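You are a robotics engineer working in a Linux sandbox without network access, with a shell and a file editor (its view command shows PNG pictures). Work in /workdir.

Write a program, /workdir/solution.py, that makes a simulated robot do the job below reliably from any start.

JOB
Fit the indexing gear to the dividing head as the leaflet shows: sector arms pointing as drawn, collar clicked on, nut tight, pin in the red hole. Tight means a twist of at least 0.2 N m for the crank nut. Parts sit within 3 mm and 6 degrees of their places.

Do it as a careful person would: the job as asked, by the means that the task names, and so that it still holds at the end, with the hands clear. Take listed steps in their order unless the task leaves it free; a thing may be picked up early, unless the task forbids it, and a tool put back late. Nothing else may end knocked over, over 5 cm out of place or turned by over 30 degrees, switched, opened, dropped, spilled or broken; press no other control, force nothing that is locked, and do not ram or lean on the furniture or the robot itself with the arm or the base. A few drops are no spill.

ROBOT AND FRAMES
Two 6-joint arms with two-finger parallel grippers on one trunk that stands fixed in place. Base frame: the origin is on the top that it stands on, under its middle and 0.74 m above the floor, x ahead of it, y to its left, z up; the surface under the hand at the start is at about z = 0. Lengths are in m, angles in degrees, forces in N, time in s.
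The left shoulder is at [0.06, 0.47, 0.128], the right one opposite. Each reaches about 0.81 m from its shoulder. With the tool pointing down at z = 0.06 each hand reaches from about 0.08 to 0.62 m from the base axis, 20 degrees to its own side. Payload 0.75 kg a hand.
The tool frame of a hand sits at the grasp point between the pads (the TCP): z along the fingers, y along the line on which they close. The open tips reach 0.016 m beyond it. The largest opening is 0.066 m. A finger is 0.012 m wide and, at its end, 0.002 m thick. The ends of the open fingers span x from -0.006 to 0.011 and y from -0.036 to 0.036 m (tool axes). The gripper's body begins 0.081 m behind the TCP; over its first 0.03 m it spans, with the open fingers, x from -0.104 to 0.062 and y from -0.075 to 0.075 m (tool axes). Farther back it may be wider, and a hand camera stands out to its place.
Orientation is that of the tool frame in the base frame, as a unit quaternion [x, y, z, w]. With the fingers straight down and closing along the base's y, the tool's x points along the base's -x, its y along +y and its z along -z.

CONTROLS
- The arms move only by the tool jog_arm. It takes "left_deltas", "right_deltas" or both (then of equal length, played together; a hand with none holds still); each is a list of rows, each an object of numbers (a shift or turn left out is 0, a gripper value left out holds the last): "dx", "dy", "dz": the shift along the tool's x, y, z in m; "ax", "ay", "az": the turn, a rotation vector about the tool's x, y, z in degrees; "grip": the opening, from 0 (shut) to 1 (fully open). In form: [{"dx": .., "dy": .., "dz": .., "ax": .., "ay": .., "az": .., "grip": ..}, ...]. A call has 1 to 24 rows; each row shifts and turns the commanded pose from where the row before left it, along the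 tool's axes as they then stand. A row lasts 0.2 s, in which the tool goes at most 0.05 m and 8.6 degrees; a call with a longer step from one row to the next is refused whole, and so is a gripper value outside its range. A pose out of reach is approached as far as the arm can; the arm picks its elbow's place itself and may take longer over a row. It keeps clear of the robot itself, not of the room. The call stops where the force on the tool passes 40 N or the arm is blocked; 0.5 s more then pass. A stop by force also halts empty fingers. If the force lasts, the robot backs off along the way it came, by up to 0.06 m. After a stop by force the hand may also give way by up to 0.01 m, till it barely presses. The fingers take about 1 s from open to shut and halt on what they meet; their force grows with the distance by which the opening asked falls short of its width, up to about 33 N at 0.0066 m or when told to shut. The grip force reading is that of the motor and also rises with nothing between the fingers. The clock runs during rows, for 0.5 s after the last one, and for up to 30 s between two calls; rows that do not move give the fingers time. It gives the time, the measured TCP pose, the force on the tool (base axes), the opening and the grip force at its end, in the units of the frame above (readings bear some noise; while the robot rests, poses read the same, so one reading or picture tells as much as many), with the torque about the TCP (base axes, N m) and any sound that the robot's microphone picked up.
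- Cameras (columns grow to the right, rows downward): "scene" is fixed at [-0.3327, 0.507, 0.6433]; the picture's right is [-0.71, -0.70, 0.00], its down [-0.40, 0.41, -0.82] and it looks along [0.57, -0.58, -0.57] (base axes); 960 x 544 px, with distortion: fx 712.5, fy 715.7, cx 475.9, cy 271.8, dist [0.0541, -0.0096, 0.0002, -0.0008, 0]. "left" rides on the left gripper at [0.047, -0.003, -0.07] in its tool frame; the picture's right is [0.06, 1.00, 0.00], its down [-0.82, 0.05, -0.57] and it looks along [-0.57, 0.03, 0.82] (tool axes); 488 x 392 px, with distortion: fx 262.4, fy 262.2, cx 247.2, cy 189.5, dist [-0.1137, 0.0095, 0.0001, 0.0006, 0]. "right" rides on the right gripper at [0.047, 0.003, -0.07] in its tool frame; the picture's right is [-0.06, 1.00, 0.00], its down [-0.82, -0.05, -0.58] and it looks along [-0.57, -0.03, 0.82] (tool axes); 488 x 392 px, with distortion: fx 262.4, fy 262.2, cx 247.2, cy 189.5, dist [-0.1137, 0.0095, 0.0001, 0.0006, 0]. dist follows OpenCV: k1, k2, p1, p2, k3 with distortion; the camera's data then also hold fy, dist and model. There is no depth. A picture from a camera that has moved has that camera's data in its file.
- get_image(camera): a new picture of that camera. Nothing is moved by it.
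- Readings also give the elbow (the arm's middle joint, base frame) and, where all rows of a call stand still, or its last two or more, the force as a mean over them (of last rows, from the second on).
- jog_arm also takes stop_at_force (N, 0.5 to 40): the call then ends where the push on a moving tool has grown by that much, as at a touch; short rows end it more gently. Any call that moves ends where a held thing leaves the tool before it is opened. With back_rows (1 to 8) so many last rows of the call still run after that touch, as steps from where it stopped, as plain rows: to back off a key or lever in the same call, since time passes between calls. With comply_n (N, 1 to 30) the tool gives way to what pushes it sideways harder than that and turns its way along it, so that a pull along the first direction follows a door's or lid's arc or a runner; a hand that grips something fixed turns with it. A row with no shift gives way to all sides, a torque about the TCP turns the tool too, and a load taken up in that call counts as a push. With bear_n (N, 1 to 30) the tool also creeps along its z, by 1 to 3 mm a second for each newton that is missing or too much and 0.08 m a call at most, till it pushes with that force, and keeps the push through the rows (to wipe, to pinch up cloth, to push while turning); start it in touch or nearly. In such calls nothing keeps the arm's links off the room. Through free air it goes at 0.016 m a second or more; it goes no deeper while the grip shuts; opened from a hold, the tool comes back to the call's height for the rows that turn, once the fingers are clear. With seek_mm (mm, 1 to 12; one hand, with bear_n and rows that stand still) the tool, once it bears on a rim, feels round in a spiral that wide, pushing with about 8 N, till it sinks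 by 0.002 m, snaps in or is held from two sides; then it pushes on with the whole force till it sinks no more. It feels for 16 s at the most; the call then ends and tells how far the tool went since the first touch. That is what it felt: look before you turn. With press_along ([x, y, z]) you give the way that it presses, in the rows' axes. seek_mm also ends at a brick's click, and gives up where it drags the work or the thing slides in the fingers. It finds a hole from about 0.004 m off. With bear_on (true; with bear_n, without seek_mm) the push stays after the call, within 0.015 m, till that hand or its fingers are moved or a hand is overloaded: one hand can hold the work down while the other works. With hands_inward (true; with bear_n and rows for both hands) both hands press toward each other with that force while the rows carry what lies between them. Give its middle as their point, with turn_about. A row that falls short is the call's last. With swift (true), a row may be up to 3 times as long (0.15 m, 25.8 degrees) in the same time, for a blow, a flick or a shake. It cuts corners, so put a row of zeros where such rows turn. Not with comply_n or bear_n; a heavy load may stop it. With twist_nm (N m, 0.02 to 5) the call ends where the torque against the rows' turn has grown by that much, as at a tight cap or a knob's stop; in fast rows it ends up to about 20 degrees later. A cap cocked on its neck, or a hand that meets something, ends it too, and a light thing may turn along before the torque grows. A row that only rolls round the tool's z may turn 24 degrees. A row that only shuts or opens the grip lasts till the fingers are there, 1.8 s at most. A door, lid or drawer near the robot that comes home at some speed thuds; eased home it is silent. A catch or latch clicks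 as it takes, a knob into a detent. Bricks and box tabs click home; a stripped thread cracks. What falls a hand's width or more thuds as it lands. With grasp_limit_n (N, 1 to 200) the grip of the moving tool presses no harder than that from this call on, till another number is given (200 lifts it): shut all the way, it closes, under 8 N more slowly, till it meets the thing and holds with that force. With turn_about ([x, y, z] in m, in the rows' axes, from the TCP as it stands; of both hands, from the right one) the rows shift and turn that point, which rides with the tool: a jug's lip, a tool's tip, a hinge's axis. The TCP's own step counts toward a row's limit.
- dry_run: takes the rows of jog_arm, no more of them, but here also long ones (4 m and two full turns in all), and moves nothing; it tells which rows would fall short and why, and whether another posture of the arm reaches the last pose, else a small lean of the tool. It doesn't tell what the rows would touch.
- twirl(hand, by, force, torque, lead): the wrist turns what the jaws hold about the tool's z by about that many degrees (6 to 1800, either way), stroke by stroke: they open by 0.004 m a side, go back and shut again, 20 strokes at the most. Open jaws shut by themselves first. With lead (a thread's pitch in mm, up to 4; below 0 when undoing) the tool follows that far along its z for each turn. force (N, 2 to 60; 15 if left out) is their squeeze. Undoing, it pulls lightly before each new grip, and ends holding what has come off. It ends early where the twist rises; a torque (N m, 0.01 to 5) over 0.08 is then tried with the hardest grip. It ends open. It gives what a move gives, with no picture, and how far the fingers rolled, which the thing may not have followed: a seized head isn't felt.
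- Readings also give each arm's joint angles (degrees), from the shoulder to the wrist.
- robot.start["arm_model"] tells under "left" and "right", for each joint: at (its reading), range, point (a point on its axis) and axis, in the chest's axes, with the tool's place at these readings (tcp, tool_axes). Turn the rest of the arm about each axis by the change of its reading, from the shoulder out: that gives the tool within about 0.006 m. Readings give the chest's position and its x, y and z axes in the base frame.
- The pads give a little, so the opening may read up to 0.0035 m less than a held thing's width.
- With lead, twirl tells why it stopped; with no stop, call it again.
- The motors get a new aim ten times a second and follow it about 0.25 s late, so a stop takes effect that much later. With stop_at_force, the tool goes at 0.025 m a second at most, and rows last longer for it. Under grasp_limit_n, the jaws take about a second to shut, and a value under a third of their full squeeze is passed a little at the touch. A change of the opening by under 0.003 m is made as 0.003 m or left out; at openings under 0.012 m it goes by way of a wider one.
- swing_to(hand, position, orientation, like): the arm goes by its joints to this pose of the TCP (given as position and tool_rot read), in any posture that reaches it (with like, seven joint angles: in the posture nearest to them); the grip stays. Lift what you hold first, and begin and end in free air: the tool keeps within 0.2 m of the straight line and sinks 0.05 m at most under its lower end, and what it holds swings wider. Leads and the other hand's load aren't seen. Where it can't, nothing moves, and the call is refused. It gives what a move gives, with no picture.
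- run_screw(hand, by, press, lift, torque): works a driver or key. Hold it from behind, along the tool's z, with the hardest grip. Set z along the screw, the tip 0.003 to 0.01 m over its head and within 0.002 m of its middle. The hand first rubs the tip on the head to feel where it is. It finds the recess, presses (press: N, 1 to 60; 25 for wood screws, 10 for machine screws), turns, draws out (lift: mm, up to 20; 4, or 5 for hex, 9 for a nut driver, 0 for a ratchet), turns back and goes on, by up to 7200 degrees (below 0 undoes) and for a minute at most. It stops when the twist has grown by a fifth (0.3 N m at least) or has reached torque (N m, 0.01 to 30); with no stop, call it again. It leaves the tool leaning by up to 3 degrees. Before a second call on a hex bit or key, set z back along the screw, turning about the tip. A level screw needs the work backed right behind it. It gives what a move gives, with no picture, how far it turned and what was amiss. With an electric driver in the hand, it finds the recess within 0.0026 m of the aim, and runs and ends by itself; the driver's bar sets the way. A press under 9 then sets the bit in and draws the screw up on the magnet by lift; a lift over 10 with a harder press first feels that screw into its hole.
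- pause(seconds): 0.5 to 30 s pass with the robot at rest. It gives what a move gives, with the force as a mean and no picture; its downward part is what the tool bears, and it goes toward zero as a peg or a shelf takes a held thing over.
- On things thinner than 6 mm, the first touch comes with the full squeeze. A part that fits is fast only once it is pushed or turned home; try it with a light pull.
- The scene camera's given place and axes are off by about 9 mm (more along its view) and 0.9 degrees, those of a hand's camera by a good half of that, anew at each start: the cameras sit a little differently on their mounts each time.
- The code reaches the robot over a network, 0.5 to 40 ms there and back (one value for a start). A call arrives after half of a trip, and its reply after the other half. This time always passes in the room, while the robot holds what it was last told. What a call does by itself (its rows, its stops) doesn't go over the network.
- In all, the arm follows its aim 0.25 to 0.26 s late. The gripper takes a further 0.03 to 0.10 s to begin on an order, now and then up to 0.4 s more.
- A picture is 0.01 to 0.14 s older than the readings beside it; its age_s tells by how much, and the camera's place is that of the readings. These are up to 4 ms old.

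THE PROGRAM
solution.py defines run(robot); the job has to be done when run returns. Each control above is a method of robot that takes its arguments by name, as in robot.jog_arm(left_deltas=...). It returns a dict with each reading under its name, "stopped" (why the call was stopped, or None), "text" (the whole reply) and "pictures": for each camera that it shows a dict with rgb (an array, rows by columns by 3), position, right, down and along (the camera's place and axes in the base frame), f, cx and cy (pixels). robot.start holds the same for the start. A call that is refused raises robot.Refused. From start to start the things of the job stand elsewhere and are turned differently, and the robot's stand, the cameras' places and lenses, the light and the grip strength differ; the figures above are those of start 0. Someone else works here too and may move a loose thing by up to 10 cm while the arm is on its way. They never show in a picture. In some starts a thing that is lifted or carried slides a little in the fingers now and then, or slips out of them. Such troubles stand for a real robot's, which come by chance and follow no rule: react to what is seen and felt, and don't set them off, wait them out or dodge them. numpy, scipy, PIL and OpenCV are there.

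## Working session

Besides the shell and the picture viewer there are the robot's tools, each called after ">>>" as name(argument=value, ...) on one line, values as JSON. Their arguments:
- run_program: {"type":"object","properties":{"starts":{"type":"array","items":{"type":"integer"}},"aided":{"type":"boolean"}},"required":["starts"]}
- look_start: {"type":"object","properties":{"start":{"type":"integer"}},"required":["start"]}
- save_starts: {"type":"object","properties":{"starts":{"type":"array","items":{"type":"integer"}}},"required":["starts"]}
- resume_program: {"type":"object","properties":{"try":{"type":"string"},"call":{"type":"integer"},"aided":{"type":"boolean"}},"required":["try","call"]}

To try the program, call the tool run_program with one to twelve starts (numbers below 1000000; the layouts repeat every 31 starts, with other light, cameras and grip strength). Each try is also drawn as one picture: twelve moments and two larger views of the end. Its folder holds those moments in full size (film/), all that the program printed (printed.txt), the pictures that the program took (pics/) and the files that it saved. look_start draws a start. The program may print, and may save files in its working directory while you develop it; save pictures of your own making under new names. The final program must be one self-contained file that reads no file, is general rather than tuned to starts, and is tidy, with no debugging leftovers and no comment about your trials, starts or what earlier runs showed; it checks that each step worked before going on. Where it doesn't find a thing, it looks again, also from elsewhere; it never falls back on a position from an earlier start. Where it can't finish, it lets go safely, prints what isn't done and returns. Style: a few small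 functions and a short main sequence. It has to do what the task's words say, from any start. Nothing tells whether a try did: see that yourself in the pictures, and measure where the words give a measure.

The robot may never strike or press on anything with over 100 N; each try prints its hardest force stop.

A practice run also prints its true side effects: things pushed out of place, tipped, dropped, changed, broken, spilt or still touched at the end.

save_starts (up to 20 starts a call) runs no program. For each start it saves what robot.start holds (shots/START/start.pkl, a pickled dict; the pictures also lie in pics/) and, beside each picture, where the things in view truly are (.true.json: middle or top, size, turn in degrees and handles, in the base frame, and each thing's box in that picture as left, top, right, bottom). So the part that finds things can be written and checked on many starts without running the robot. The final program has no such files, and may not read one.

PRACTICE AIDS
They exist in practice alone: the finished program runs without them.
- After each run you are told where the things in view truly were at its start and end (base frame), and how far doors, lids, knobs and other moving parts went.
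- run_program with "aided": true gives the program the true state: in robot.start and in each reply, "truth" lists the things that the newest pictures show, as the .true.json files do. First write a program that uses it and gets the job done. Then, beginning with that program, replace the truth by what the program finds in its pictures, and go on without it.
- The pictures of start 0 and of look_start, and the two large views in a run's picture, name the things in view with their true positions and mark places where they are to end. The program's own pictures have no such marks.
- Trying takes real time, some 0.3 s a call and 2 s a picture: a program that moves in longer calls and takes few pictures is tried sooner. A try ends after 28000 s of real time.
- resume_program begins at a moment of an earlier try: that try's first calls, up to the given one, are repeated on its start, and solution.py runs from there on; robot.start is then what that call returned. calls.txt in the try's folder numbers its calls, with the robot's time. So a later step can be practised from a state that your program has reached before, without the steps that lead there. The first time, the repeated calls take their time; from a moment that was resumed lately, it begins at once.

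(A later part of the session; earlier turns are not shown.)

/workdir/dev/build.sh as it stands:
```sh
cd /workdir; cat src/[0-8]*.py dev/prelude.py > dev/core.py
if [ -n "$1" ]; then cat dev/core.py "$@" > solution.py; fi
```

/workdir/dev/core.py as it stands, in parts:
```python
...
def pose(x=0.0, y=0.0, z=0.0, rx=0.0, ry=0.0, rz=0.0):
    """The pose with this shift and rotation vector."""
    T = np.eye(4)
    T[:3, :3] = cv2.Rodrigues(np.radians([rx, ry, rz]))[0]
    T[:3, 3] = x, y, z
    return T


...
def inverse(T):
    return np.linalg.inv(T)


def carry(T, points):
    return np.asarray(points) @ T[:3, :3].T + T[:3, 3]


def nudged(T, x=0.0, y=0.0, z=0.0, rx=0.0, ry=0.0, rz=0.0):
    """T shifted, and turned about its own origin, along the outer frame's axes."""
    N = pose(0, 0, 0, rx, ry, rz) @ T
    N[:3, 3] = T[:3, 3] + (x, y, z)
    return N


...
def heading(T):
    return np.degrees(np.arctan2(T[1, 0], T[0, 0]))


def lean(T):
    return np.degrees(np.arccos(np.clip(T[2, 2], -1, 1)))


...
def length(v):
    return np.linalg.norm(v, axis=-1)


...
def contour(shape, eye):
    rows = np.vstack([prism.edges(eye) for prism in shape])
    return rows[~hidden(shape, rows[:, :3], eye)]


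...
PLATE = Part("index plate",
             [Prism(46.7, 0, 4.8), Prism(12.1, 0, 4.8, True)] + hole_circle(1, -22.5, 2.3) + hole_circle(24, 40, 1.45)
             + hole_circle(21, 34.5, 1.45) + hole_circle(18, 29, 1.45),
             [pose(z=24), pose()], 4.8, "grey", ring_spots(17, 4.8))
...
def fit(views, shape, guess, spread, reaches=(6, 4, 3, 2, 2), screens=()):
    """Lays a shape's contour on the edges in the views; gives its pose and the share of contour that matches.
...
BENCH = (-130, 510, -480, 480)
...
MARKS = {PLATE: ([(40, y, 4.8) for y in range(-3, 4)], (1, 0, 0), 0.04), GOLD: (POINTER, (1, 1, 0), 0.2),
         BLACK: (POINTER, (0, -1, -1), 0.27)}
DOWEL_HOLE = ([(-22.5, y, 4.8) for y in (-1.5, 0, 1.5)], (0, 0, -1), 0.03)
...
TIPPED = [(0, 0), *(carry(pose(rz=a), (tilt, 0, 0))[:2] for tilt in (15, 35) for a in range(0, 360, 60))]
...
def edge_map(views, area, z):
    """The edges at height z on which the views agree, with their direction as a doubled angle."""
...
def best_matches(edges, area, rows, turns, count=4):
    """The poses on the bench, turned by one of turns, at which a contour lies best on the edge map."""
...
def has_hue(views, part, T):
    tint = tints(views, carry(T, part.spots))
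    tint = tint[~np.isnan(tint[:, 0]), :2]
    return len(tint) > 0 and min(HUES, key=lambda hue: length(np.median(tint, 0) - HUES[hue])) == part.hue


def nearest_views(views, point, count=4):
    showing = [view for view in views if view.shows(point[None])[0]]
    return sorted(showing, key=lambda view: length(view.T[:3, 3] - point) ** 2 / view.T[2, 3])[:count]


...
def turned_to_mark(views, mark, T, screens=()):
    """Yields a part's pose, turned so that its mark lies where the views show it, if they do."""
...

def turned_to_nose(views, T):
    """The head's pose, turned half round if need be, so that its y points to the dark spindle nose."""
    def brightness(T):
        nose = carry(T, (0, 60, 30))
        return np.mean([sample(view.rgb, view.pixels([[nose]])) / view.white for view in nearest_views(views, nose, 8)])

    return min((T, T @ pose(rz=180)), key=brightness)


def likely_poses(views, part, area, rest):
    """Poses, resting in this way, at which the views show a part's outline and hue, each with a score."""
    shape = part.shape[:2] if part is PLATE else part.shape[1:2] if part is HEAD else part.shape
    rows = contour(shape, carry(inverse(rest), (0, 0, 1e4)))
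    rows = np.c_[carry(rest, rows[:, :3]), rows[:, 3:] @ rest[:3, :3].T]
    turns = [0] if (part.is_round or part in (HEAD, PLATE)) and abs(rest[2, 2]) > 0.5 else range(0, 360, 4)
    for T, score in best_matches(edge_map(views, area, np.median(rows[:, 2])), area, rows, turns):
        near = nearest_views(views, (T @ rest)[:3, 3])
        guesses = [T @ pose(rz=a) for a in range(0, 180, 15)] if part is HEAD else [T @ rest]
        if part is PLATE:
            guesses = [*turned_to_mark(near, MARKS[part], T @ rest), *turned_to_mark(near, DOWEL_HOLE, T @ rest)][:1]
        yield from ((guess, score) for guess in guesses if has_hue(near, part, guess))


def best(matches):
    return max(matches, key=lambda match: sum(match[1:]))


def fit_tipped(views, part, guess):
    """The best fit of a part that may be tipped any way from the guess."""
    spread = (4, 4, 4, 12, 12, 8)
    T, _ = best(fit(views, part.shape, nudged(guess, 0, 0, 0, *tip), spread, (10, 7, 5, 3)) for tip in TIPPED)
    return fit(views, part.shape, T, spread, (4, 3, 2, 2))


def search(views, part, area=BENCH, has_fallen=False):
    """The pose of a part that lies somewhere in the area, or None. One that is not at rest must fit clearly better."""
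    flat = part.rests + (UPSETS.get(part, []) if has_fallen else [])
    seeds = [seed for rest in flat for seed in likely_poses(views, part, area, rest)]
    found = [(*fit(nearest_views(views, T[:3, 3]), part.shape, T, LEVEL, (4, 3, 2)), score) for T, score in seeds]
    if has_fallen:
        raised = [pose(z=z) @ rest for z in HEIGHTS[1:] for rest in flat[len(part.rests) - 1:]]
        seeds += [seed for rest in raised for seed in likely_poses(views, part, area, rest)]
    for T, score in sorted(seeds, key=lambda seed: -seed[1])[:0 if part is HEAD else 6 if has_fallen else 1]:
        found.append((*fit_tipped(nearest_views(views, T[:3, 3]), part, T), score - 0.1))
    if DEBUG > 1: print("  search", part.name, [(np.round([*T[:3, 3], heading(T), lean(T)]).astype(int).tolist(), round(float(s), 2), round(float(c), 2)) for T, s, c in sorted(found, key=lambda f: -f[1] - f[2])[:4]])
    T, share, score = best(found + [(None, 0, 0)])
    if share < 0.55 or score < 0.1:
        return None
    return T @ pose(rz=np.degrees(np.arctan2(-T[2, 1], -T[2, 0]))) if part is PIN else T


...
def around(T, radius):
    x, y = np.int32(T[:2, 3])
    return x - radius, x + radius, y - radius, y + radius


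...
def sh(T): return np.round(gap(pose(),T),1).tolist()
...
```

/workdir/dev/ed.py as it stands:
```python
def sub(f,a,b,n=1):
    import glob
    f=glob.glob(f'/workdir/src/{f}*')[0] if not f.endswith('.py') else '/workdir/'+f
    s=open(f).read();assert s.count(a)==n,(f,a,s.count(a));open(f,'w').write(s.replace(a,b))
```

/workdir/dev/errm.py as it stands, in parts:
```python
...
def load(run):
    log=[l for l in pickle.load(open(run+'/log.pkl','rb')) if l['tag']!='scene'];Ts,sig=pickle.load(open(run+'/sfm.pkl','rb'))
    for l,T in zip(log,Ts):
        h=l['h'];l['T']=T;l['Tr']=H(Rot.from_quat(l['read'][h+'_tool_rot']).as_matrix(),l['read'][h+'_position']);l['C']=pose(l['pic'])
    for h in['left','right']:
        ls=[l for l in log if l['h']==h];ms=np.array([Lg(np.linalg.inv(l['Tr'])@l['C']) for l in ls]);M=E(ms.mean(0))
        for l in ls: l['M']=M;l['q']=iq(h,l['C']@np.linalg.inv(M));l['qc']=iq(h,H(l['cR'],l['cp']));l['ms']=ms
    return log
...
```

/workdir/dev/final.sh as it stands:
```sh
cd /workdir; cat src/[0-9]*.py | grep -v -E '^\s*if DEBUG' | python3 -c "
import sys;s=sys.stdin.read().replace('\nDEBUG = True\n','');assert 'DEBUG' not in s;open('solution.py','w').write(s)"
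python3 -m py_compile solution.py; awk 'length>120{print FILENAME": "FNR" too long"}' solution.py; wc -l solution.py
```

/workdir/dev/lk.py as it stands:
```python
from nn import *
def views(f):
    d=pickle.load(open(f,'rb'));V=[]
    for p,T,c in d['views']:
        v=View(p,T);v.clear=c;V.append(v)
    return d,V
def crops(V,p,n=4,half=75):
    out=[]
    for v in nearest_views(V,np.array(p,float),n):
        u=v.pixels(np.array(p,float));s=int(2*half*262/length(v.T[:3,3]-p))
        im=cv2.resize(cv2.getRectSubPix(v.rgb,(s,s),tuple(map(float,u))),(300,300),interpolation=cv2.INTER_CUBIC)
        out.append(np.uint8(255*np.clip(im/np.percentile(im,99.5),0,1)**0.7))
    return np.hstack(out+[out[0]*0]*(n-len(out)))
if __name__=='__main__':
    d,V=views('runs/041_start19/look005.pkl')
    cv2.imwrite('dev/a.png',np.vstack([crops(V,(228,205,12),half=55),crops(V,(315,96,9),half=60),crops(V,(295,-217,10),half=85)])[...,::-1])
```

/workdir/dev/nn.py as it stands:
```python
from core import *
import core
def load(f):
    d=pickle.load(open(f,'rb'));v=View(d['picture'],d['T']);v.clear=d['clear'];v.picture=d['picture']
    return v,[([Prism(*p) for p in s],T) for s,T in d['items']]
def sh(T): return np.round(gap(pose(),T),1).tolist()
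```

```bash
cd /workdir && cat > /tmp/a.py <<'E'
from lk import *
import core,time
d,V=views('runs/059_start135/look003.pkl')
area=around(pose(250,80),170)
shape=PLATE.shape[:2]
for rest in [pose(z=z) for z in (8,16,24,26,38)]:
    rows = contour(shape[1:], carry(inverse(rest), (0, 0, 1e4)))
    rows = np.c_[carry(rest, rows[:, :3]), rows[:, 3:] @ rest[:3, :3].T]
    print(sh(rest))
    for T,score in best_matches(edge_map(V, area, np.median(rows[:, 2])), area, rows, range(0,360,10) if rest[2,2]<.99 else [0]):
        G=T@rest;near=nearest_views(V,G[:3,3])
        spread = (4, 4, 4, 12, 12, 8)
        F,s=best(fit(near, shape, nudged(G, 0, 0, 0, *tip), spread, (10, 7, 5, 3)) for tip in TIPPED)
        F,s=fit(near,shape,F,spread,(4,3,2,2))
        M=list(turned_to_mark(near,MARKS[PLATE],F))
        print('  ',G[:3,3],round(heading(G)),round(score,2),has_hue(near,PLATE,G),'->',F[:3,3],round(lean(F)),round(s,2),[(sh(a),b) for a,b in [fit_tipped(near,PLATE,m) for m in M]])
E
./py /tmp/a.py; ls runs/*/look*.pkl | wc -l; cat > /tmp/b.py <<'E'
import pickle,glob
for f in sorted(glob.glob('runs/*/look*.pkl')):
    d=pickle.load(open(f,'rb'))
    if d['part']=='index plate': print(f,len(d['views']),d['true'],d['place'] is not None)
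E
./py /tmp/b.py
```

```text
[0.0, 0.0, 8.0, 0.0, 0.0, 0.0]
   [215. 139.   8.] 0 0.49 True -> [214.8 137.9  13.9] 6 0.24 []
   [138. -76.   8.] 0 0.42 True -> [138.6 -78.   15.6] 47 0.2 []
   [91. 75.  8.] 0 0.4 True -> [88.3 73.4 -0.9] 19 0.13 []
   [161.  69.   8.] 0 0.27 False -> [160.1  68.7   5.6] 27 0.19 []
[0.0, 0.0, 16.0, 0.0, 0.0, 0.0]
   [215. 138.  16.] 0 0.63 True -> [215.6 137.2  15.4] 11 0.25 []
   [90. 73. 16.] 0 0.37 True -> [88.6 70.4 10. ] 25 0.14 []
   [139. -77.  16.] 0 0.36 True -> [138.7 -77.8  16.7] 47 0.18 []
   [407. 106.  16.] 0 0.25 False -> [407. 106.  16.] 0 0.0 []
[0.0, 0.0, 24.0, 0.0, 0.0, 0.0]
   [214. 139.  24.] 0 0.28 True -> [215.6 137.3  15.3] 10 0.24 []
   [248.  13.  24.] 0 0.23 True -> [250.5  12.7  31.3] 17 0.19 []
   [134. -70.  24.] 0 0.23 True -> [135.8 -70.4  16.4] 25 0.17 []
   [144. -89.  24.] 0 0.21 True -> [143.9 -87.6  19. ] 30 0.14 [([147.7, -88.6, 26.5, 48.6, -49.8, -14.1], np.float64(0.11650485436893204))]
[0.0, 0.0, 26.0, 0.0, 0.0, 0.0]
   [248.  13.  26.] 0 0.27 True -> [250.5  12.8  31.3] 17 0.19 []
   [134. -70.  26.] 0 0.23 True -> [136.6 -73.5  19.3] 51 0.18 [([137.7, -72.7, 15.3, -72.4, -38.7, -20.8], np.float64(0.20596330275229358))]
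   [214. 140.  26.] 0 0.23 True -> [215.9 136.9  15.5] 15 0.27 []
   [144. -89.  26.] 0 0.21 True -> [144.2 -84.4  24.4] 39 0.16 []
[0.0, 0.0, 38.0, 0.0, 0.0, 0.0]
   [246.  12.  38.] 0 0.27 True -> [247.6  12.6  30.4] 20 0.16 []
   [88. 63. 38.] 0 0.24 True -> [84.6 61.7 42.4] 33 0.12 []
   [131. -69.  38.] 0 0.22 True -> [130.7 -68.5  32. ] 43 0.15 []
   [398. -38.  38.] 0 0.18 True -> [384.1 -42.2  41.8] 59 0.49 []
684
runs/040_start26/look003.pkl 4 [([0.124, 0.126, 0.009], -59.0, 8, [-0.003, 0.021])] True
runs/040_start26/look005.pkl 8 [([0.124, 0.126, 0.009], -59.0, 8, [-0.003, 0.021])] True
runs/040_start29/look005.pkl 4 [([0.255, 0.152, 0.021], -130.0, 13, [0.004, 0.038])] True
runs/040_start29/look007.pkl 8 [([0.255, 0.152, 0.021], -130.0, 13, [0.004, 0.038])] True
runs/041_start17/look003.pkl 4 [([0.282, 0.164, 0.006], -87.0, 4, [-0.001, 0.012])] True
runs/041_start17/look005.pkl 8 [([0.282, 0.164, 0.006], -87.0, 4, [-0.001, 0.012])] True
runs/041_start19/look005.pkl 24 [([0.315, 0.096, 0.009], 47.0, 172, [-0.002, 0.02])] False
runs/041_start19/look008.pkl 24 [([0.315, 0.096, 0.009], 47.0, 172, [-0.002, 0.02])] False
runs/041_start19/look011.pkl 24 [([0.315, 0.096, 0.009], 47.0, 172, [-0.002, 0.02])] False
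runs/041_start19/look014.pkl 24 [([0.315, 0.096, 0.009], 47.0, 172, [-0.002, 0.02])] False
runs/041_start19/look017.pkl 24 [([0.315, 0.096, 0.009], 47.0, 172, [-0.002, 0.02])] False
runs/041_start2/look006.pkl 4 [([0.303, -0.021, 0.003], -90.0, 0, [0.0, 0.005])] True
runs/041_start2/look008.pkl 8 [([0.303, -0.021, 0.003], -90.0, 0, [0.0, 0.005])] True
runs/041_start3/look003.pkl 4 [([0.23, 0.183, 0.027], -68.0, 0, [0.024, 0.029])] True
runs/041_start3/look005.pkl 8 [([0.23, 0.183, 0.027], -68.0, 0, [0.024, 0.029])] True
runs/043_start12/look003.pkl 4 [([0.285, 0.139, 0.027], -58.0, 0, [0.024, 0.029])] True
runs/043_start12/look005.pkl 8 [([0.285, 0.139, 0.027], -58.0, 0, [0.024, 0.029])] True
runs/045_start4/look005.pkl 4 [([0.133, -0.186, 0.021], -118.0, 156, [-0.007, 0.05])] True
runs/045_start4/look006.pkl 8 [([0.133, -0.186, 0.021], -118.0, 156, [-0.007, 0.05])] True
runs/045_start4/look013.pkl 4 [([0.258, 0.16, 0.003], -59.0, 0, [0.0, 0.005])] True
runs/045_start4/look015.pkl 8 [([0.258, 0.16, 0.003], -59.0, 0, [0.0, 0.005])] True
runs/045_start8/look005.pkl 4 [([0.189, -0.124, 0.022], -119.0, 155, [-0.007, 0.051])] True
runs/045_start8/look007.pkl 8 [([0.189, -0.124, 0.022], -119.0, 155, [-0.007, 0.051])] True
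runs/045_start8/look014.pkl 4 [([0.083, 0.1, 0.003], -92.0, 0, [0.0, 0.005])] True
runs/045_start8/look016.pkl 8 [([0.083, 0.1, 0.003], -92.0, 0, [0.0, 0.005])] True
runs/050_start55/look003.pkl 4 [([0.32, 0.085, 0.016], -132.0, 163, [0.0, 0.033])] True
runs/050_start55/look005.pkl 8 [([0.32, 0.085, 0.016], -132.0, 163, [0.0, 0.033])] True
runs/050_start56/look003.pkl 4 [([0.283, 0.188, 0.003], -96.0, 0, [0.0, 0.005])] True
runs/050_start56/look005.pkl 8 [([0.283, 0.188, 0.003], -96.0, 0, [0.0, 0.005])] True
runs/050_start57/look003.pkl 4 [([0.085, 0.167, 0.009], -168.0, 172, [-0.001, 0.019])] True
runs/050_start57/look005.pkl 8 [([0.085, 0.167, 0.009], -168.0, 172, [-0.001, 0.019])] True
runs/050_start57/look012.pkl 4 [([0.129, -0.208, 0.003], -91.0, 0, [0.0, 0.005])] True
runs/050_start57/look013.pkl 8 [([0.129, -0.208, 0.003], -91.0, 0, [0.0, 0.005])] True
runs/050_start58/look003.pkl 4 [([0.071, 0.214, 0.003], -15.0, 0, [0.0, 0.005])] True
runs/050_start58/look005.pkl 8 [([0.071, 0.214, 0.003], -15.0, 0, [0.0, 0.005])] True
runs/050_start59/look003.pkl 4 [([0.041, 0.12, 0.003], -4.0, 0, [0.0, 0.005])] True
runs/050_start59/look005.pkl 8 [([0.041, 0.12, 0.003], -4.0, 0, [0.0, 0.005])] True
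runs/050_start60/look003.pkl 4 [([0.189, 0.124, 0.018], -71.0, 19, [-0.005, 0.04])] True
runs/050_start60/look005.pkl 8 [([0.189, 0.124, 0.018], -71.0, 19, [-0.005, 0.04])] True
runs/051_start55/look005.pkl 24 [([0.386, 0.142, 0.003], 167.0, 0, [0.0, 0.005])] True
runs/051_start55/look007.pkl 28 [([0.386, 0.142, 0.003], 167.0, 0, [0.0, 0.005])] True
runs/051_start56/look003.pkl 24 [([0.098, 0.322, 0.047], 87.0, 90, [-0.017, 0.111])] False
runs/051_start56/look004.pkl 24 [([0.098, 0.322, 0.047], 87.0, 90, [-0.017, 0.111])] False
runs/051_start56/look005.pkl 24 [([0.099, 0.322, 0.047], 86.0, 90, [-0.017, 0.111])] False
runs/051_start56/look006.pkl 24 [([0.099, 0.322, 0.047], 86.0, 90, [-0.017, 0.111])] False
runs/051_start56/look007.pkl 24 [([0.099, 0.321, 0.047], 86.0, 90, [-0.017, 0.11])] False
runs/051_start57/look003.pkl 4 [([0.143, 0.23, 0.016], -58.0, 17, [-0.005, 0.038])] True
runs/051_start57/look005.pkl 8 [([0.143, 0.23, 0.016], -58.0, 17, [-0.005, 0.038])] True
runs/051_start58/look003.pkl 24 [([0.125, 0.327, 0.016], -87.0, 17, [-0.005, 0.038])] False
runs/051_start58/look004.pkl 24 [([0.125, 0.327, 0.016], -87.0, 17, [-0.005, 0.038])] False
runs/051_start58/look005.pkl 24 [([0.125, 0.327, 0.016], -87.0, 17, [-0.005, 0.038])] False
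runs/051_start58/look006.pkl 24 [([0.125, 0.327, 0.016], -87.0, 17, [-0.005, 0.038])] True
runs/051_start58/look008.pkl 27 [([0.125, 0.327, 0.016], -87.0, 17, [-0.005, 0.038])] True
runs/051_start59/look003.pkl 4 [([0.026, 0.103, 0.003], 3.0, 0, [0.0, 0.005])] True
runs/051_start59/look005.pkl 8 [([0.026, 0.103, 0.003], 3.0, 0, [0.0, 0.005])] True
runs/051_start63/look003.pkl 4 [([0.1, 0.245, 0.003], 13.0, 179, [0.0, 0.007])] True
runs/051_start63/look004.pkl 8 [([0.1, 0.245, 0.003], 13.0, 179, [0.0, 0.007])] True
runs/051_start63/look011.pkl 4 [([0.088, -0.096, 0.003], -150.0, 0, [0.0, 0.005])] True
runs/051_start63/look013.pkl 8 [([0.088, -0.096, 0.003], -150.0, 0, [0.0, 0.005])] True
runs/051_start66/look003.pkl 4 [([0.312, 0.237, 0.027], -77.0, 0, [0.024, 0.029])] True
runs/051_start66/look005.pkl 8 [([0.312, 0.237, 0.027], -77.0, 0, [0.024, 0.029])] True
runs/051_start66/look013.pkl 4 [([0.166, 0.109, 0.011], -30.0, 11, [-0.003, 0.025])] True
runs/051_start66/look015.pkl 8 [([0.166, 0.109, 0.011], -30.0, 11, [-0.003, 0.025])] True
runs/051_start66/look018.pkl 4 [([0.2, 0.166, 0.003], -22.0, 0, [0.0, 0.005])] True
runs/051_start66/look020.pkl 8 [([0.2, 0.166, 0.003], -22.0, 0, [0.0, 0.005])] True
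runs/051_start67/look003.pkl 4 [([0.339, 0.047, 0.003], -75.0, 180, [0.0, 0.006])] True
runs/051_start67/look005.pkl 8 [([0.339, 0.047, 0.003], -75.0, 180, [0.0, 0.006])] True
runs/051_start67/look012.pkl 4 [([0.085, -0.103, 0.003], -30.0, 0, [0.0, 0.005])] True
runs/051_start67/look014.pkl 8 [([0.085, -0.103, 0.003], -30.0, 0, [0.0, 0.005])] True
runs/059_start134/look003.pkl 4 [([0.268, 0.076, 0.01], -101.0, 10, [-0.002, 0.023])] True
runs/059_start134/look005.pkl 8 [([0.268, 0.076, 0.01], -101.0, 10, [-0.002, 0.023])] True
runs/059_start134/look014.pkl 4 [([0.285, 0.208, 0.003], -47.0, 0, [0.0, 0.005])] True
runs/059_start134/look016.pkl 8 [([0.285, 0.208, 0.003], -47.0, 0, [0.0, 0.005])] True
runs/059_start135/look003.pkl 24 [([0.248, 0.083, 0.028], -58.0, 33, [-0.006, 0.062])] False
runs/059_start135/look004.pkl 24 [([0.248, 0.083, 0.028], -58.0, 33, [-0.006, 0.062])] False
runs/059_start135/look005.pkl 24 [([0.248, 0.083, 0.028], -58.0, 33, [-0.006, 0.062])] False
runs/059_start135/look006.pkl 24 [([0.248, 0.083, 0.028], -58.0, 33, [-0.006, 0.062])] False
runs/059_start135/look007.pkl 24 [([0.248, 0.083, 0.028], -58.0, 33, [-0.006, 0.062])] False
runs/059_start137/look005.pkl 4 [([0.305, -0.052, 0.003], -74.0, 0, [0.0, 0.005])] True
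runs/059_start137/look007.pkl 8 [([0.305, -0.052, 0.003], -74.0, 0, [0.0, 0.005])] True
runs/059_start137/look015.pkl 24 [([0.191, 0.009, 0.073], -90.0, 26, [0.044, 0.103])] True
runs/059_start137/look017.pkl 28 [([0.191, 0.009, 0.073], -90.0, 26, [0.044, 0.103])] True
runs/059_start138/look004.pkl 4 [([0.311, 0.065, 0.007], 77.0, 174, [0.0, 0.015])] True
runs/059_start138/look006.pkl 8 [([0.311, 0.065, 0.007], 77.0, 174, [0.0, 0.015])] True
runs/059_start138/look013.pkl 4 [([0.129, -0.124, 0.003], 180.0, 0, [0.0, 0.005])] True
runs/059_start138/look015.pkl 8 [([0.129, -0.124, 0.003], 180.0, 0, [0.0, 0.005])] True
runs/059_start139/look005.pkl 4 [([0.292, -0.037, 0.003], -103.0, 0, [0.0, 0.005])] True
runs/059_start139/look007.pkl 8 [([0.292, -0.037, 0.003], -103.0, 0, [0.0, 0.005])] True
runs/059_start140/look005.pkl 4 [([0.293, -0.06, 0.007], -108.0, 6, [-0.001, 0.016])] True
runs/059_start140/look007.pkl 8 [([0.293, -0.06, 0.007], -108.0, 6, [-0.001, 0.016])] True
runs/059_start141/look005.pkl 4 [([0.28, -0.061, 0.003], -118.0, 0, [0.0, 0.005])] True
runs/059_start141/look007.pkl 8 [([0.28, -0.061, 0.003], -118.0, 0, [0.0, 0.005])] True
```

```bash
cd /workdir && cat > /tmp/e.py <<'E'
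from ed import sub
sub('35','''def fit_tipped(views, part, guess):
    """The best fit of a part that may be tipped any way from the guess."""
    spread = (4, 4, 4, 12, 12, 8)
    T, _ = best(fit(views, part.shape, nudged(guess, 0, 0, 0, *tip), spread, (10, 7, 5, 3)) for tip in TIPPED)
    return fit(views, part.shape, T, spread, (4, 3, 2, 2))
''','''def fit_tipped(views, shape, guess, reaches=(10, 7, 5, 3)):
    """The best fit of a shape that may be tipped any way from the guess."""
    views, spread = nearest_views(views, guess[:3, 3]), (4, 4, 4, 12, 12, 8)
    T, _ = best(fit(views, shape, nudged(guess, 0, 0, 0, *tip), spread, reaches) for tip in TIPPED)
    return fit(views, shape, T, spread, (4, 3, 2, 2))


def leaning_plates(views, area):
    """Fits of a plate that leans so steeply that its mark can only be looked for once its rim is found."""
    rim = contour(PLATE.shape[:1], np.array([0, 0, 1e4]))
    for z in (16, 22, 28):
        for T, _ in best_matches(edge_map(views, area, z + PLATE.face), area, rim, [0], 8):
            T, share = fit_tipped(views, PLATE.shape[:2], nudged(T, z=z), (18, 14, 10, 7, 5, 3))
            for T in turned_plate(nearest_views(views, T[:3, 3]), T) if share > 0.45 else ():
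                yield *fit_tipped(views, PLATE.shape, T), 0.1
''')
sub('35','''        if part is PLATE:
            guesses = [*turned_to_mark(near, MARKS[part], T @ rest), *turned_to_mark(near, DOWEL_HOLE, T @ rest)][:1]
''','''        if part is PLATE:
            guesses = turned_plate(near, T @ rest)
''')
sub('35','''def turned_to_nose(''','''def turned_plate(views, T):
    return [*turned_to_mark(views, MARKS[PLATE], T), *turned_to_mark(views, DOWEL_HOLE, T)][:1]


def turned_to_nose(''')
sub('35','''        found.append((*fit_tipped(nearest_views(views, T[:3, 3]), part, T), score - 0.1))
''','''        found.append((*fit_tipped(views, part.shape, T), score - 0.1))
    if has_fallen and part is PLATE:
        found += leaning_plates(views, area)
''')
E
./py /tmp/e.py; grep -n fit_tipped src/*.py; sh dev/build.sh; cat > /tmp/a.py <<'E'
from lk import *
import glob,time,sys
seen=set()
for k,f in enumerate(sorted(glob.glob('runs/*/look*.pkl'))[::-1]):
    d=pickle.load(open(f,'rb'))
    if d['part']!='index plate':continue
    key=(str(d['true']),len(d['views'])>20)
    if key in seen:continue
    seen.add(key)
    if len(seen)%2!=int(sys.argv[1]):continue
    d,V=views(f);t=time.time()
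    T=search(V,PLATE,BENCH if len(V)>20 else around(d['last'],170),True)
    print(f[5:],len(V),d['true'][0][:3],d['place'] is not None,'->',None if T is None else (T[:3,3],round(heading(T)),round(lean(T))),round(time.time()-t),flush=True)
E
(./py /tmp/a.py 0 > /tmp/o0 & ./py /tmp/a.py 1 > /tmp/o1; wait); cat /tmp/o0 /tmp/o1; sh dev/final.sh
```

```text
src/35_find.py:139:def fit_tipped(views, shape, guess, reaches=(10, 7, 5, 3)):
src/35_find.py:151:            T, share = fit_tipped(views, PLATE.shape[:2], nudged(T, z=z), (18, 14, 10, 7, 5, 3))
src/35_find.py:153:                yield *fit_tipped(views, PLATE.shape, T), 0.1
src/35_find.py:165:        found.append((*fit_tipped(views, part.shape, T), score - 0.1))
059_start140/look007.pkl 8 ([0.293, -0.06, 0.007], -108.0, 6) True -> (array([287.3, -58.6,   4.9]), -108, 6) 25
059_start138/look015.pkl 8 ([0.129, -0.124, 0.003], 180.0, 0) True -> (array([ 123.8, -121.8,   -0.8]), 180, 0) 19
059_start137/look017.pkl 28 ([0.191, 0.009, 0.073], -90.0, 26) True -> (array([183.2,   9. ,  71.3]), 155, 26) 50
059_start135/look007.pkl 24 ([0.248, 0.083, 0.028], -58.0, 33) False -> None 42
059_start134/look005.pkl 8 ([0.268, 0.076, 0.01], -101.0, 10) True -> (array([268.8,  76.1,   8.6]), -101, 10) 20
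051_start67/look005.pkl 8 ([0.339, 0.047, 0.003], -75.0, 180) True -> (array([339.2,  45.2,   0.6]), -75, 0) 22
051_start66/look015.pkl 8 ([0.166, 0.109, 0.011], -30.0, 11) True -> (array([167.7, 111.1,   8.6]), -30, 11) 21
051_start63/look013.pkl 8 ([0.088, -0.096, 0.003], -150.0, 0) True -> (array([ 85.2, -94.6,  -0.2]), -150, 0) 22
051_start59/look005.pkl 8 ([0.026, 0.103, 0.003], 3.0, 0) True -> (array([ 24.8, 101.5,  -1.1]), 2, 0) 18
051_start57/look005.pkl 8 ([0.143, 0.23, 0.016], -58.0, 17) True -> (array([141.4, 229. ,  14.3]), -58, 18) 19
051_start56/look006.pkl 24 ([0.099, 0.322, 0.047], 86.0, 90) False -> None 44
051_start55/look007.pkl 28 ([0.386, 0.142, 0.003], 167.0, 0) True -> (array([394.1, 136.5,   0.8]), 166, 0) 47
050_start59/look005.pkl 8 ([0.041, 0.12, 0.003], -4.0, 0) True -> (array([ 41. , 119.1,  -1. ]), -5, 0) 22
050_start57/look013.pkl 8 ([0.129, -0.208, 0.003], -91.0, 0) True -> (array([ 128.8, -208.6,    0.3]), -91, 0) 14
050_start56/look005.pkl 8 ([0.283, 0.188, 0.003], -96.0, 0) True -> (array([283.7, 190.6,   0. ]), -95, 0) 14
045_start8/look016.pkl 8 ([0.083, 0.1, 0.003], -92.0, 0) True -> (array([85.6, 98.3, -0.4]), -91, 0) 21
045_start4/look015.pkl 8 ([0.258, 0.16, 0.003], -59.0, 0) True -> (array([258.9, 162.1,  -0.7]), -58, 0) 17
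043_start12/look005.pkl 8 ([0.285, 0.139, 0.027], -58.0, 0) True -> (array([288.4, 135.9,  24.4]), -59, 0) 23
041_start2/look008.pkl 8 ([0.303, -0.021, 0.003], -90.0, 0) True -> (array([307.3, -23.8,  -0.3]), -90, 0) 23
041_start17/look005.pkl 8 ([0.282, 0.164, 0.006], -87.0, 4) True -> (array([279.7, 164.3,   3.4]), -87, 3) 18
040_start26/look005.pkl 8 ([0.124, 0.126, 0.009], -59.0, 8) True -> (array([123.3, 124.9,   5.8]), -59, 8) 23
059_start141/look007.pkl 8 ([0.28, -0.061, 0.003], -118.0, 0) True -> (array([279.5, -60.8,   0.5]), -118, 0) 27
059_start139/look007.pkl 8 ([0.292, -0.037, 0.003], -103.0, 0) True -> (array([288.8, -38.6,  -0.8]), -104, 0) 23
059_start138/look006.pkl 8 ([0.311, 0.065, 0.007], 77.0, 174) True -> (array([305.9,  65.3,   4.6]), 77, 6) 21
059_start137/look007.pkl 8 ([0.305, -0.052, 0.003], -74.0, 0) True -> (array([298.5, -53.1,  -0.5]), -74, 0) 22
059_start134/look016.pkl 8 ([0.285, 0.208, 0.003], -47.0, 0) True -> (array([285.3, 209.1,   0.8]), -46, 0) 16
051_start67/look014.pkl 8 ([0.085, -0.103, 0.003], -30.0, 0) True -> (array([  85.1, -104. ,   -0.6]), -30, 0) 19
051_start66/look020.pkl 8 ([0.2, 0.166, 0.003], -22.0, 0) True -> (array([201.3, 169.2,  -0.6]), -22, 0) 19
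051_start66/look005.pkl 8 ([0.312, 0.237, 0.027], -77.0, 0) True -> (array([312.8, 240.3,  24. ]), -77, 0) 16
051_start63/look004.pkl 8 ([0.1, 0.245, 0.003], 13.0, 179) True -> None 14
051_start58/look008.pkl 27 ([0.125, 0.327, 0.016], -87.0, 17) True -> (array([128.9, 327.4,  14. ]), -87, 17) 47
051_start56/look007.pkl 24 ([0.099, 0.321, 0.047], 86.0, 90) False -> None 40
051_start56/look004.pkl 24 ([0.098, 0.322, 0.047], 87.0, 90) False -> None 42
050_start60/look005.pkl 8 ([0.189, 0.124, 0.018], -71.0, 19) True -> (array([194.5, 124.7,  16.2]), -71, 19) 24
050_start58/look005.pkl 8 ([0.071, 0.214, 0.003], -15.0, 0) True -> (array([ 74.5, 215. ,  -0.5]), -15, 0) 18
050_start57/look005.pkl 8 ([0.085, 0.167, 0.009], -168.0, 172) True -> (array([ 82.4, 164.5,  -0.9]), -171, 0) 19
050_start55/look005.pkl 8 ([0.32, 0.085, 0.016], -132.0, 163) True -> (array([326.7,  83.4,  14.8]), -133, 17) 19
045_start8/look007.pkl 8 ([0.189, -0.124, 0.022], -119.0, 155) True -> (array([ 188.4, -129.4,   -0.5]), -121, 0) 20
045_start4/look006.pkl 8 ([0.133, -0.186, 0.021], -118.0, 156) True -> (array([ 133. , -185.6,   -0. ]), -120, 0) 15
041_start3/look005.pkl 8 ([0.23, 0.183, 0.027], -68.0, 0) True -> (array([235.4, 189. ,  25.3]), -68, 0) 20
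041_start19/look017.pkl 24 ([0.315, 0.096, 0.009], 47.0, 172) False -> (array([315.1,  93.8,   5.9]), 47, 7) 58
040_start29/look007.pkl 8 ([0.255, 0.152, 0.021], -130.0, 13) True -> (array([261.9, 151.6,  19.2]), -131, 13) 22
1469 solution.py
```

```bash
cd /workdir && sh dev/build.sh; cat > /tmp/a.py <<'E'
from lk import *
import core,time
for f in ('003','007'):
  d,V=views(f'runs/059_start135/look{f}.pkl')
  area=around(d['last'],170)
  for shape in (PLATE.shape[:1],PLATE.shape[:2]):
   for z,tilt in ((16,0),(22,0),(28,0),(22,28),(26,35),(30,40)):
    rest=pose(z=z,ry=tilt)
    rows = contour(shape, carry(inverse(rest), (0, 0, 1e4)))
    rows = np.c_[carry(rest, rows[:, :3]), rows[:, 3:] @ rest[:3, :3].T]
    for k,(T,score) in enumerate(best_matches(edge_map(V, area, z+4), area, rows, range(0,360,20) if tilt else [0],30)):
        if length(T[:2,3]-(250,85))<15:
            F,s=fit_tipped(V,PLATE.shape[:2],nudged(T,z=z),(18,14,10,7,5,3))
            print(f,len(shape),z,tilt,k,T[:2,3],round(heading(T)),round(score,2),'->',F[:3,3],round(lean(F)),round(s,2))
E
./py /tmp/a.py; sh dev/final.sh
```

```text
003 1 16 0 7 [252.  86.] 0 0.1 -> [249.4  84.9  25.1] 33 0.7
003 1 22 0 4 [252.  87.] 0 0.11 -> [249.4  84.9  25.2] 33 0.68
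003 1 28 0 6 [253.  89.] 0 0.13 -> [249.4  84.9  25.1] 33 0.69
003 1 22 28 6 [250.  86.] 40 0.13 -> [249.4  84.9  25.1] 33 0.69
003 1 26 35 4 [250.  85.] -140 0.17 -> [249.4  84.9  25.2] 33 0.69
003 1 30 40 4 [250.  86.] -140 0.18 -> [249.4  84.9  25.2] 33 0.7
003 2 16 0 4 [252.  86.] 0 0.1 -> [249.4  84.9  25.1] 33 0.7
003 2 22 0 4 [251.  87.] 0 0.11 -> [249.4  84.9  25.2] 33 0.69
003 2 28 0 4 [252.  88.] 0 0.12 -> [249.4  84.9  25.2] 33 0.7
003 2 22 28 2 [250.  85.] 40 0.15 -> [249.4  84.9  25.1] 33 0.69
003 2 26 35 2 [251.  87.] -140 0.16 -> [249.4  84.9  25.1] 33 0.69
003 2 30 40 0 [250.  86.] -140 0.19 -> [249.4  84.9  25.2] 33 0.7
007 1 16 0 7 [252.  86.] 0 0.11 -> [249.4  85.   25.4] 33 0.71
007 1 22 0 4 [251.  87.] 0 0.11 -> [249.4  85.1  25.5] 34 0.68
007 1 28 0 5 [253.  89.] 0 0.13 -> [249.3  85.2  25.6] 34 0.68
007 1 22 28 6 [250.  86.] 40 0.14 -> [249.4  85.1  25.4] 33 0.7
007 1 26 35 4 [250.  85.] -140 0.16 -> [249.4  85.   25.4] 33 0.71
007 1 30 40 2 [250.  87.] -140 0.19 -> [249.4  85.2  25.6] 34 0.67
007 2 16 0 3 [252.  86.] 0 0.11 -> [249.4  85.   25.4] 33 0.71
007 2 22 0 5 [251.  87.] 0 0.11 -> [249.4  85.1  25.5] 34 0.68
007 2 28 0 4 [252.  89.] 0 0.12 -> [249.4  85.   25.4] 33 0.71
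007 2 22 28 2 [250.  86.] 40 0.15 -> [249.4  85.1  25.4] 33 0.7
007 2 26 35 1 [251.  87.] -140 0.17 -> [249.4  85.2  25.6] 34 0.67
007 2 30 40 0 [250.  87.] -140 0.2 -> [249.4  85.2  25.6] 34 0.67
1469 solution.py
```

```bash
cd /workdir && sed -i 's/area, rim, \[0\], 8)/area, rim, [0], 16)/; s/rim = contour(PLATE.shape\[:1\], np.array/rim = contour(PLATE.shape[:2], np.array/' src/35_find.py && sh dev/build.sh; cat > /tmp/a.py <<'E'
from lk import *
import core,time,sys
core.DEBUG=2
for f in sys.argv[1:]:
    d,V=views(f'runs/{f}.pkl');t=time.time()
    T=search(V,PLATE,BENCH if len(V)==24 else around(d['place'],70),True)
    print(f,len(V),d['true'][0][:3],d['last'][:2,3],[None if T is None else (T[:3,3],round(heading(T)),round(lean(T))) for T in (d['place'],T)],round(time.time()-t),flush=True)
E
(./py /tmp/a.py 059_start135/look007 059_start137/look017 051_start63/look004 051_start58/look003 > /tmp/o0 & ./py /tmp/a.py 051_start58/look004 050_start57/look005 045_start8/look007 045_start4/look006 051_start56/look006 > /tmp/o1; wait); cat /tmp/o0 /tmp/o1; sh dev/final.sh
```

```text
  search index plate [([249, 84, 26, -57, 33], 0.89, 0.1), ([249, 84, 26, -57, 33], 0.89, 0.1), ([249, 84, 26, -57, 33], 0.89, 0.1), ([1, 0, 45, -85, 27], 0.29, 0.16)]
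059_start135/look007 24 ([0.248, 0.083, 0.028], -58.0, 33) [255.8  86.6] [None, (array([249.2,  84.4,  25.6]), -57, 33)] 55
  search index plate [([183, 9, 71, 155, 26], 0.92, 0.28), ([182, 8, 62, -132, 18], 0.34, 0.2), ([185, 5, 82, -132, 39], 0.3, 0.17), ([184, 12, 49, 139, 37], 0.27, 0.15)]
059_start137/look017 28 ([0.191, 0.009, 0.073], -90.0, 26) [183.1   8.9] [(array([183.2,   9. ,  71.3]), 155, 26), (array([183.2,   9. ,  71.3]), 155, 26)] 31
  search index plate [([98, 245, 0, 12, 0], 0.95, 0.48), ([98, 245, 0, 12, 0], 0.94, 0.38), ([98, 245, 0, 12, 0], 0.94, 0.1), ([98, 245, 0, 12, 0], 0.94, 0.1)]
051_start63/look004 8 ([0.1, 0.245, 0.003], 13.0, 179) [209.8  66.7] [(array([ 98.4, 245.2,   0.1]), 12, 0), (array([ 98.4, 245.2,   0.1]), 12, 0)] 24
  search index plate [([129, 327, 14, -87, 17], 0.86, 0.1), ([129, 327, 14, -87, 17], 0.86, 0.1), ([129, 327, 14, -87, 17], 0.86, 0.1), ([22, 354, 40, -131, 31], 0.62, 0.1)]
051_start58/look003 24 ([0.125, 0.327, 0.016], -87.0, 17) [182.  199.5] [None, (array([128.8, 327.4,  13.8]), -87, 17)] 58
  search index plate [([129, 327, 14, -87, 17], 0.87, 0.1), ([129, 327, 14, -87, 17], 0.87, 0.1), ([129, 327, 14, -87, 17], 0.87, 0.1), ([29, 349, 39, 116, 31], 0.59, 0.1)]
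051_start58/look004 24 ([0.125, 0.327, 0.016], -87.0, 17) [182.  199.5] [None, (array([128.8, 327.5,  13.6]), -87, 17)] 56
  search index plate [([82, 165, -1, -171, 0], 0.95, 0.5), ([82, 165, -1, -171, 1], 0.96, 0.4), ([82, 165, -1, -171, 1], 0.96, 0.19), ([82, 165, -1, -171, 1], 0.96, 0.1)]
050_start57/look005 8 ([0.085, 0.167, 0.009], -168.0, 172) [205.7 152.2] [(array([ 82.4, 164.5,  -0.9]), -171, 0), (array([ 82.4, 164.5,  -0.9]), -171, 0)] 25
  search index plate [([188, -129, 0, -121, 0], 0.92, 0.49), ([188, -129, -1, -121, 0], 0.91, 0.39), ([188, -129, -1, -121, 0], 0.91, 0.1), ([188, -129, -1, -121, 0], 0.91, 0.1)]
045_start8/look007 8 ([0.189, -0.124, 0.022], -119.0, 155) [ 197.2 -123.1] [(array([ 188.4, -129.4,   -0.5]), -121, 0), (array([ 188.4, -129.4,   -0.5]), -121, 0)] 32
  search index plate [([133, -186, 0, -120, 0], 0.94, 0.68), ([133, -186, 0, -120, 0], 0.94, 0.58), ([133, -186, 0, -120, 0], 0.94, 0.4), ([133, -186, 0, -120, 0], 0.94, 0.1)]
045_start4/look006 8 ([0.133, -0.186, 0.021], -118.0, 156) [ 138.2 -183.2] [(array([ 133. , -185.6,   -0. ]), -120, 0), (array([ 133. , -185.6,   -0. ]), -120, 0)] 27
  search index plate [([3, -4, 29, 93, 41], 0.25, 0.11), ([5, 3, 42, -152, 25], 0.24, 0.11), ([191, 35, 24, -71, 0], 0.18, 0.12), ([191, -8, 24, 85, 0], 0.16, 0.13)]
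051_start56/look006 24 ([0.099, 0.322, 0.047], 86.0, 90) [186.8 117.6] [None, None] 55
1469 solution.py
```

```bash
cd /workdir && grep -n "take spring collar right True" -A40 runs/059_start139/printed.txt | cut -c1-190 | head -42
```

```text
119:take spring collar right True [ 43.   12.6 116.8  -4.8  49.6  -1. ] 0 16.2
120-  close 66 [ 0.1  0.4 -0.2 -0.1  0.1 -0.8] 0.97
121-  close 67 [-0.1  0.1 -0.3 -0.3  0.1 -0.9] 0.97
122-  close 68 [ 0.2 -0.  -0.3 -0.   0.2  0.1] 0.98
123-  rise [-2.  -1.7  0.2]
124-  held [-0.2  0.2  0.3  0.1 -0.2  0.3] 0.99 32.7
125-  held [ 0.1  0.  -0.   0.1 -0.  -0.1] 0.96 32.7
126-  head [-0.3  1.  -0.6 -0.1  0.3  0. ] 0.86
127-  sight 69
128-  peek 70 [0.2, -0.1, 0.9, -0.1, -0.0, 135.0] [([0.19, 0.01, 0.074], 13.0, 180, [0.07, 0.078])]
129-  rise [ 0.9 -0.6  2.1]
130-  head [-0.1  0.1  0.4  0.1 -0.   0. ] 0.86
131-  head [-0.1 -0.2  0.3  0.2  0.1  0. ] 0.85
132-  inspect spring collar [71, 72] [0.2, 0.0, -0.1, 1.1, -0.5, -0.0] 0.93 pla(190,10,59|-91,0) gol(181,0,67|-134,0) bla(181,20,71|134,0) col(190,10,74|13,179)
133-  come down -0.0 1
134-  rise [0.6 2.6 0.1]
135-  head [ 0.3  0.1 -0.1  0.1 -0.1 -0. ] 0.86
136-  head [-0.  -0.3 -0.1  0.2  0.1 -0. ] 0.86
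137-  inspect spring collar [73, 74] [-0.1, 0.3, -0.1, 0.8, -0.5, -0.0] 0.96 pla(190,10,59|-91,0) gol(181,0,67|-134,0) bla(181,20,71|134,0) col(190,10,74|11,179)
138-  come down -0.0 0
139-  rise [ 0.2 -0.  -0. ]
140-  head [-0.2  0.2  0.  -0.1 -0.   0. ] 0.85
141-  head [-0.4 -0.6  0.   0.1  0.1  0. ] 0.86
142-  inspect spring collar [75, 76] [-0.1, 0.3, -0.0, 1.2, -0.3, -0.0] 0.92 pla(190,10,59|-91,0) gol(181,0,67|-134,0) bla(181,20,71|134,0) col(190,10,74|11,179)
143-no hand has room to take the spring collar
144-  head [ 0.2 -0.3 -0.1  0.   0.  -0. ] 0.85
145-  head [ 0.  -0.6 -0.2  0.2  0.1 -0. ] 0.87
146-  inspect spring collar [77, 78] [-0.1, 0.3, -0.1, 0.9, -0.6, -0.0] 0.93 pla(190,10,59|-91,0) gol(181,0,67|-134,0) bla(181,20,71|134,0) col(190,10,74|11,179)
147-  come down -0.0 0
148-  rise [ 0.6 -1.6 -0. ]
149-  head [-0.1 -0.1  0.  -0.   0.  -0.1] 0.84
150-  head [ 0.  -0.4 -0.1  0.2  0.1  0.1] 0.85
151-  inspect spring collar [79, 80] [-0.2, 0.3, -0.1, 0.8, -0.3, -0.0] 0.92 pla(190,10,59|-91,0) gol(181,0,67|-134,0) bla(181,20,71|134,0) col(190,10,74|11,179)
152-  come down -0.0 0
153-  rise [ 0.2 -0.1 -0. ]
154-  head [-0.1  0.2  0.3  0.  -0.   0. ] 0.86
155-  head [-0.1 -0.1  0.   0.2  0.2  0. ] 0.85
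156-  inspect spring collar [81, 82] [-0.2, 0.3, -0.1, 1.1, -0.5, -0.0] 0.92 pla(190,10,59|-91,0) gol(181,0,67|-134,0) bla(181,20,71|134,0) col(190,10,74|10,179)
157-no hand has room to take the spring collar
158-  rise [-0.3 -0.7  3.7]
159-  head [ 0.3  0.  -0.2 -0.   0.  -0.1] 0.86
```

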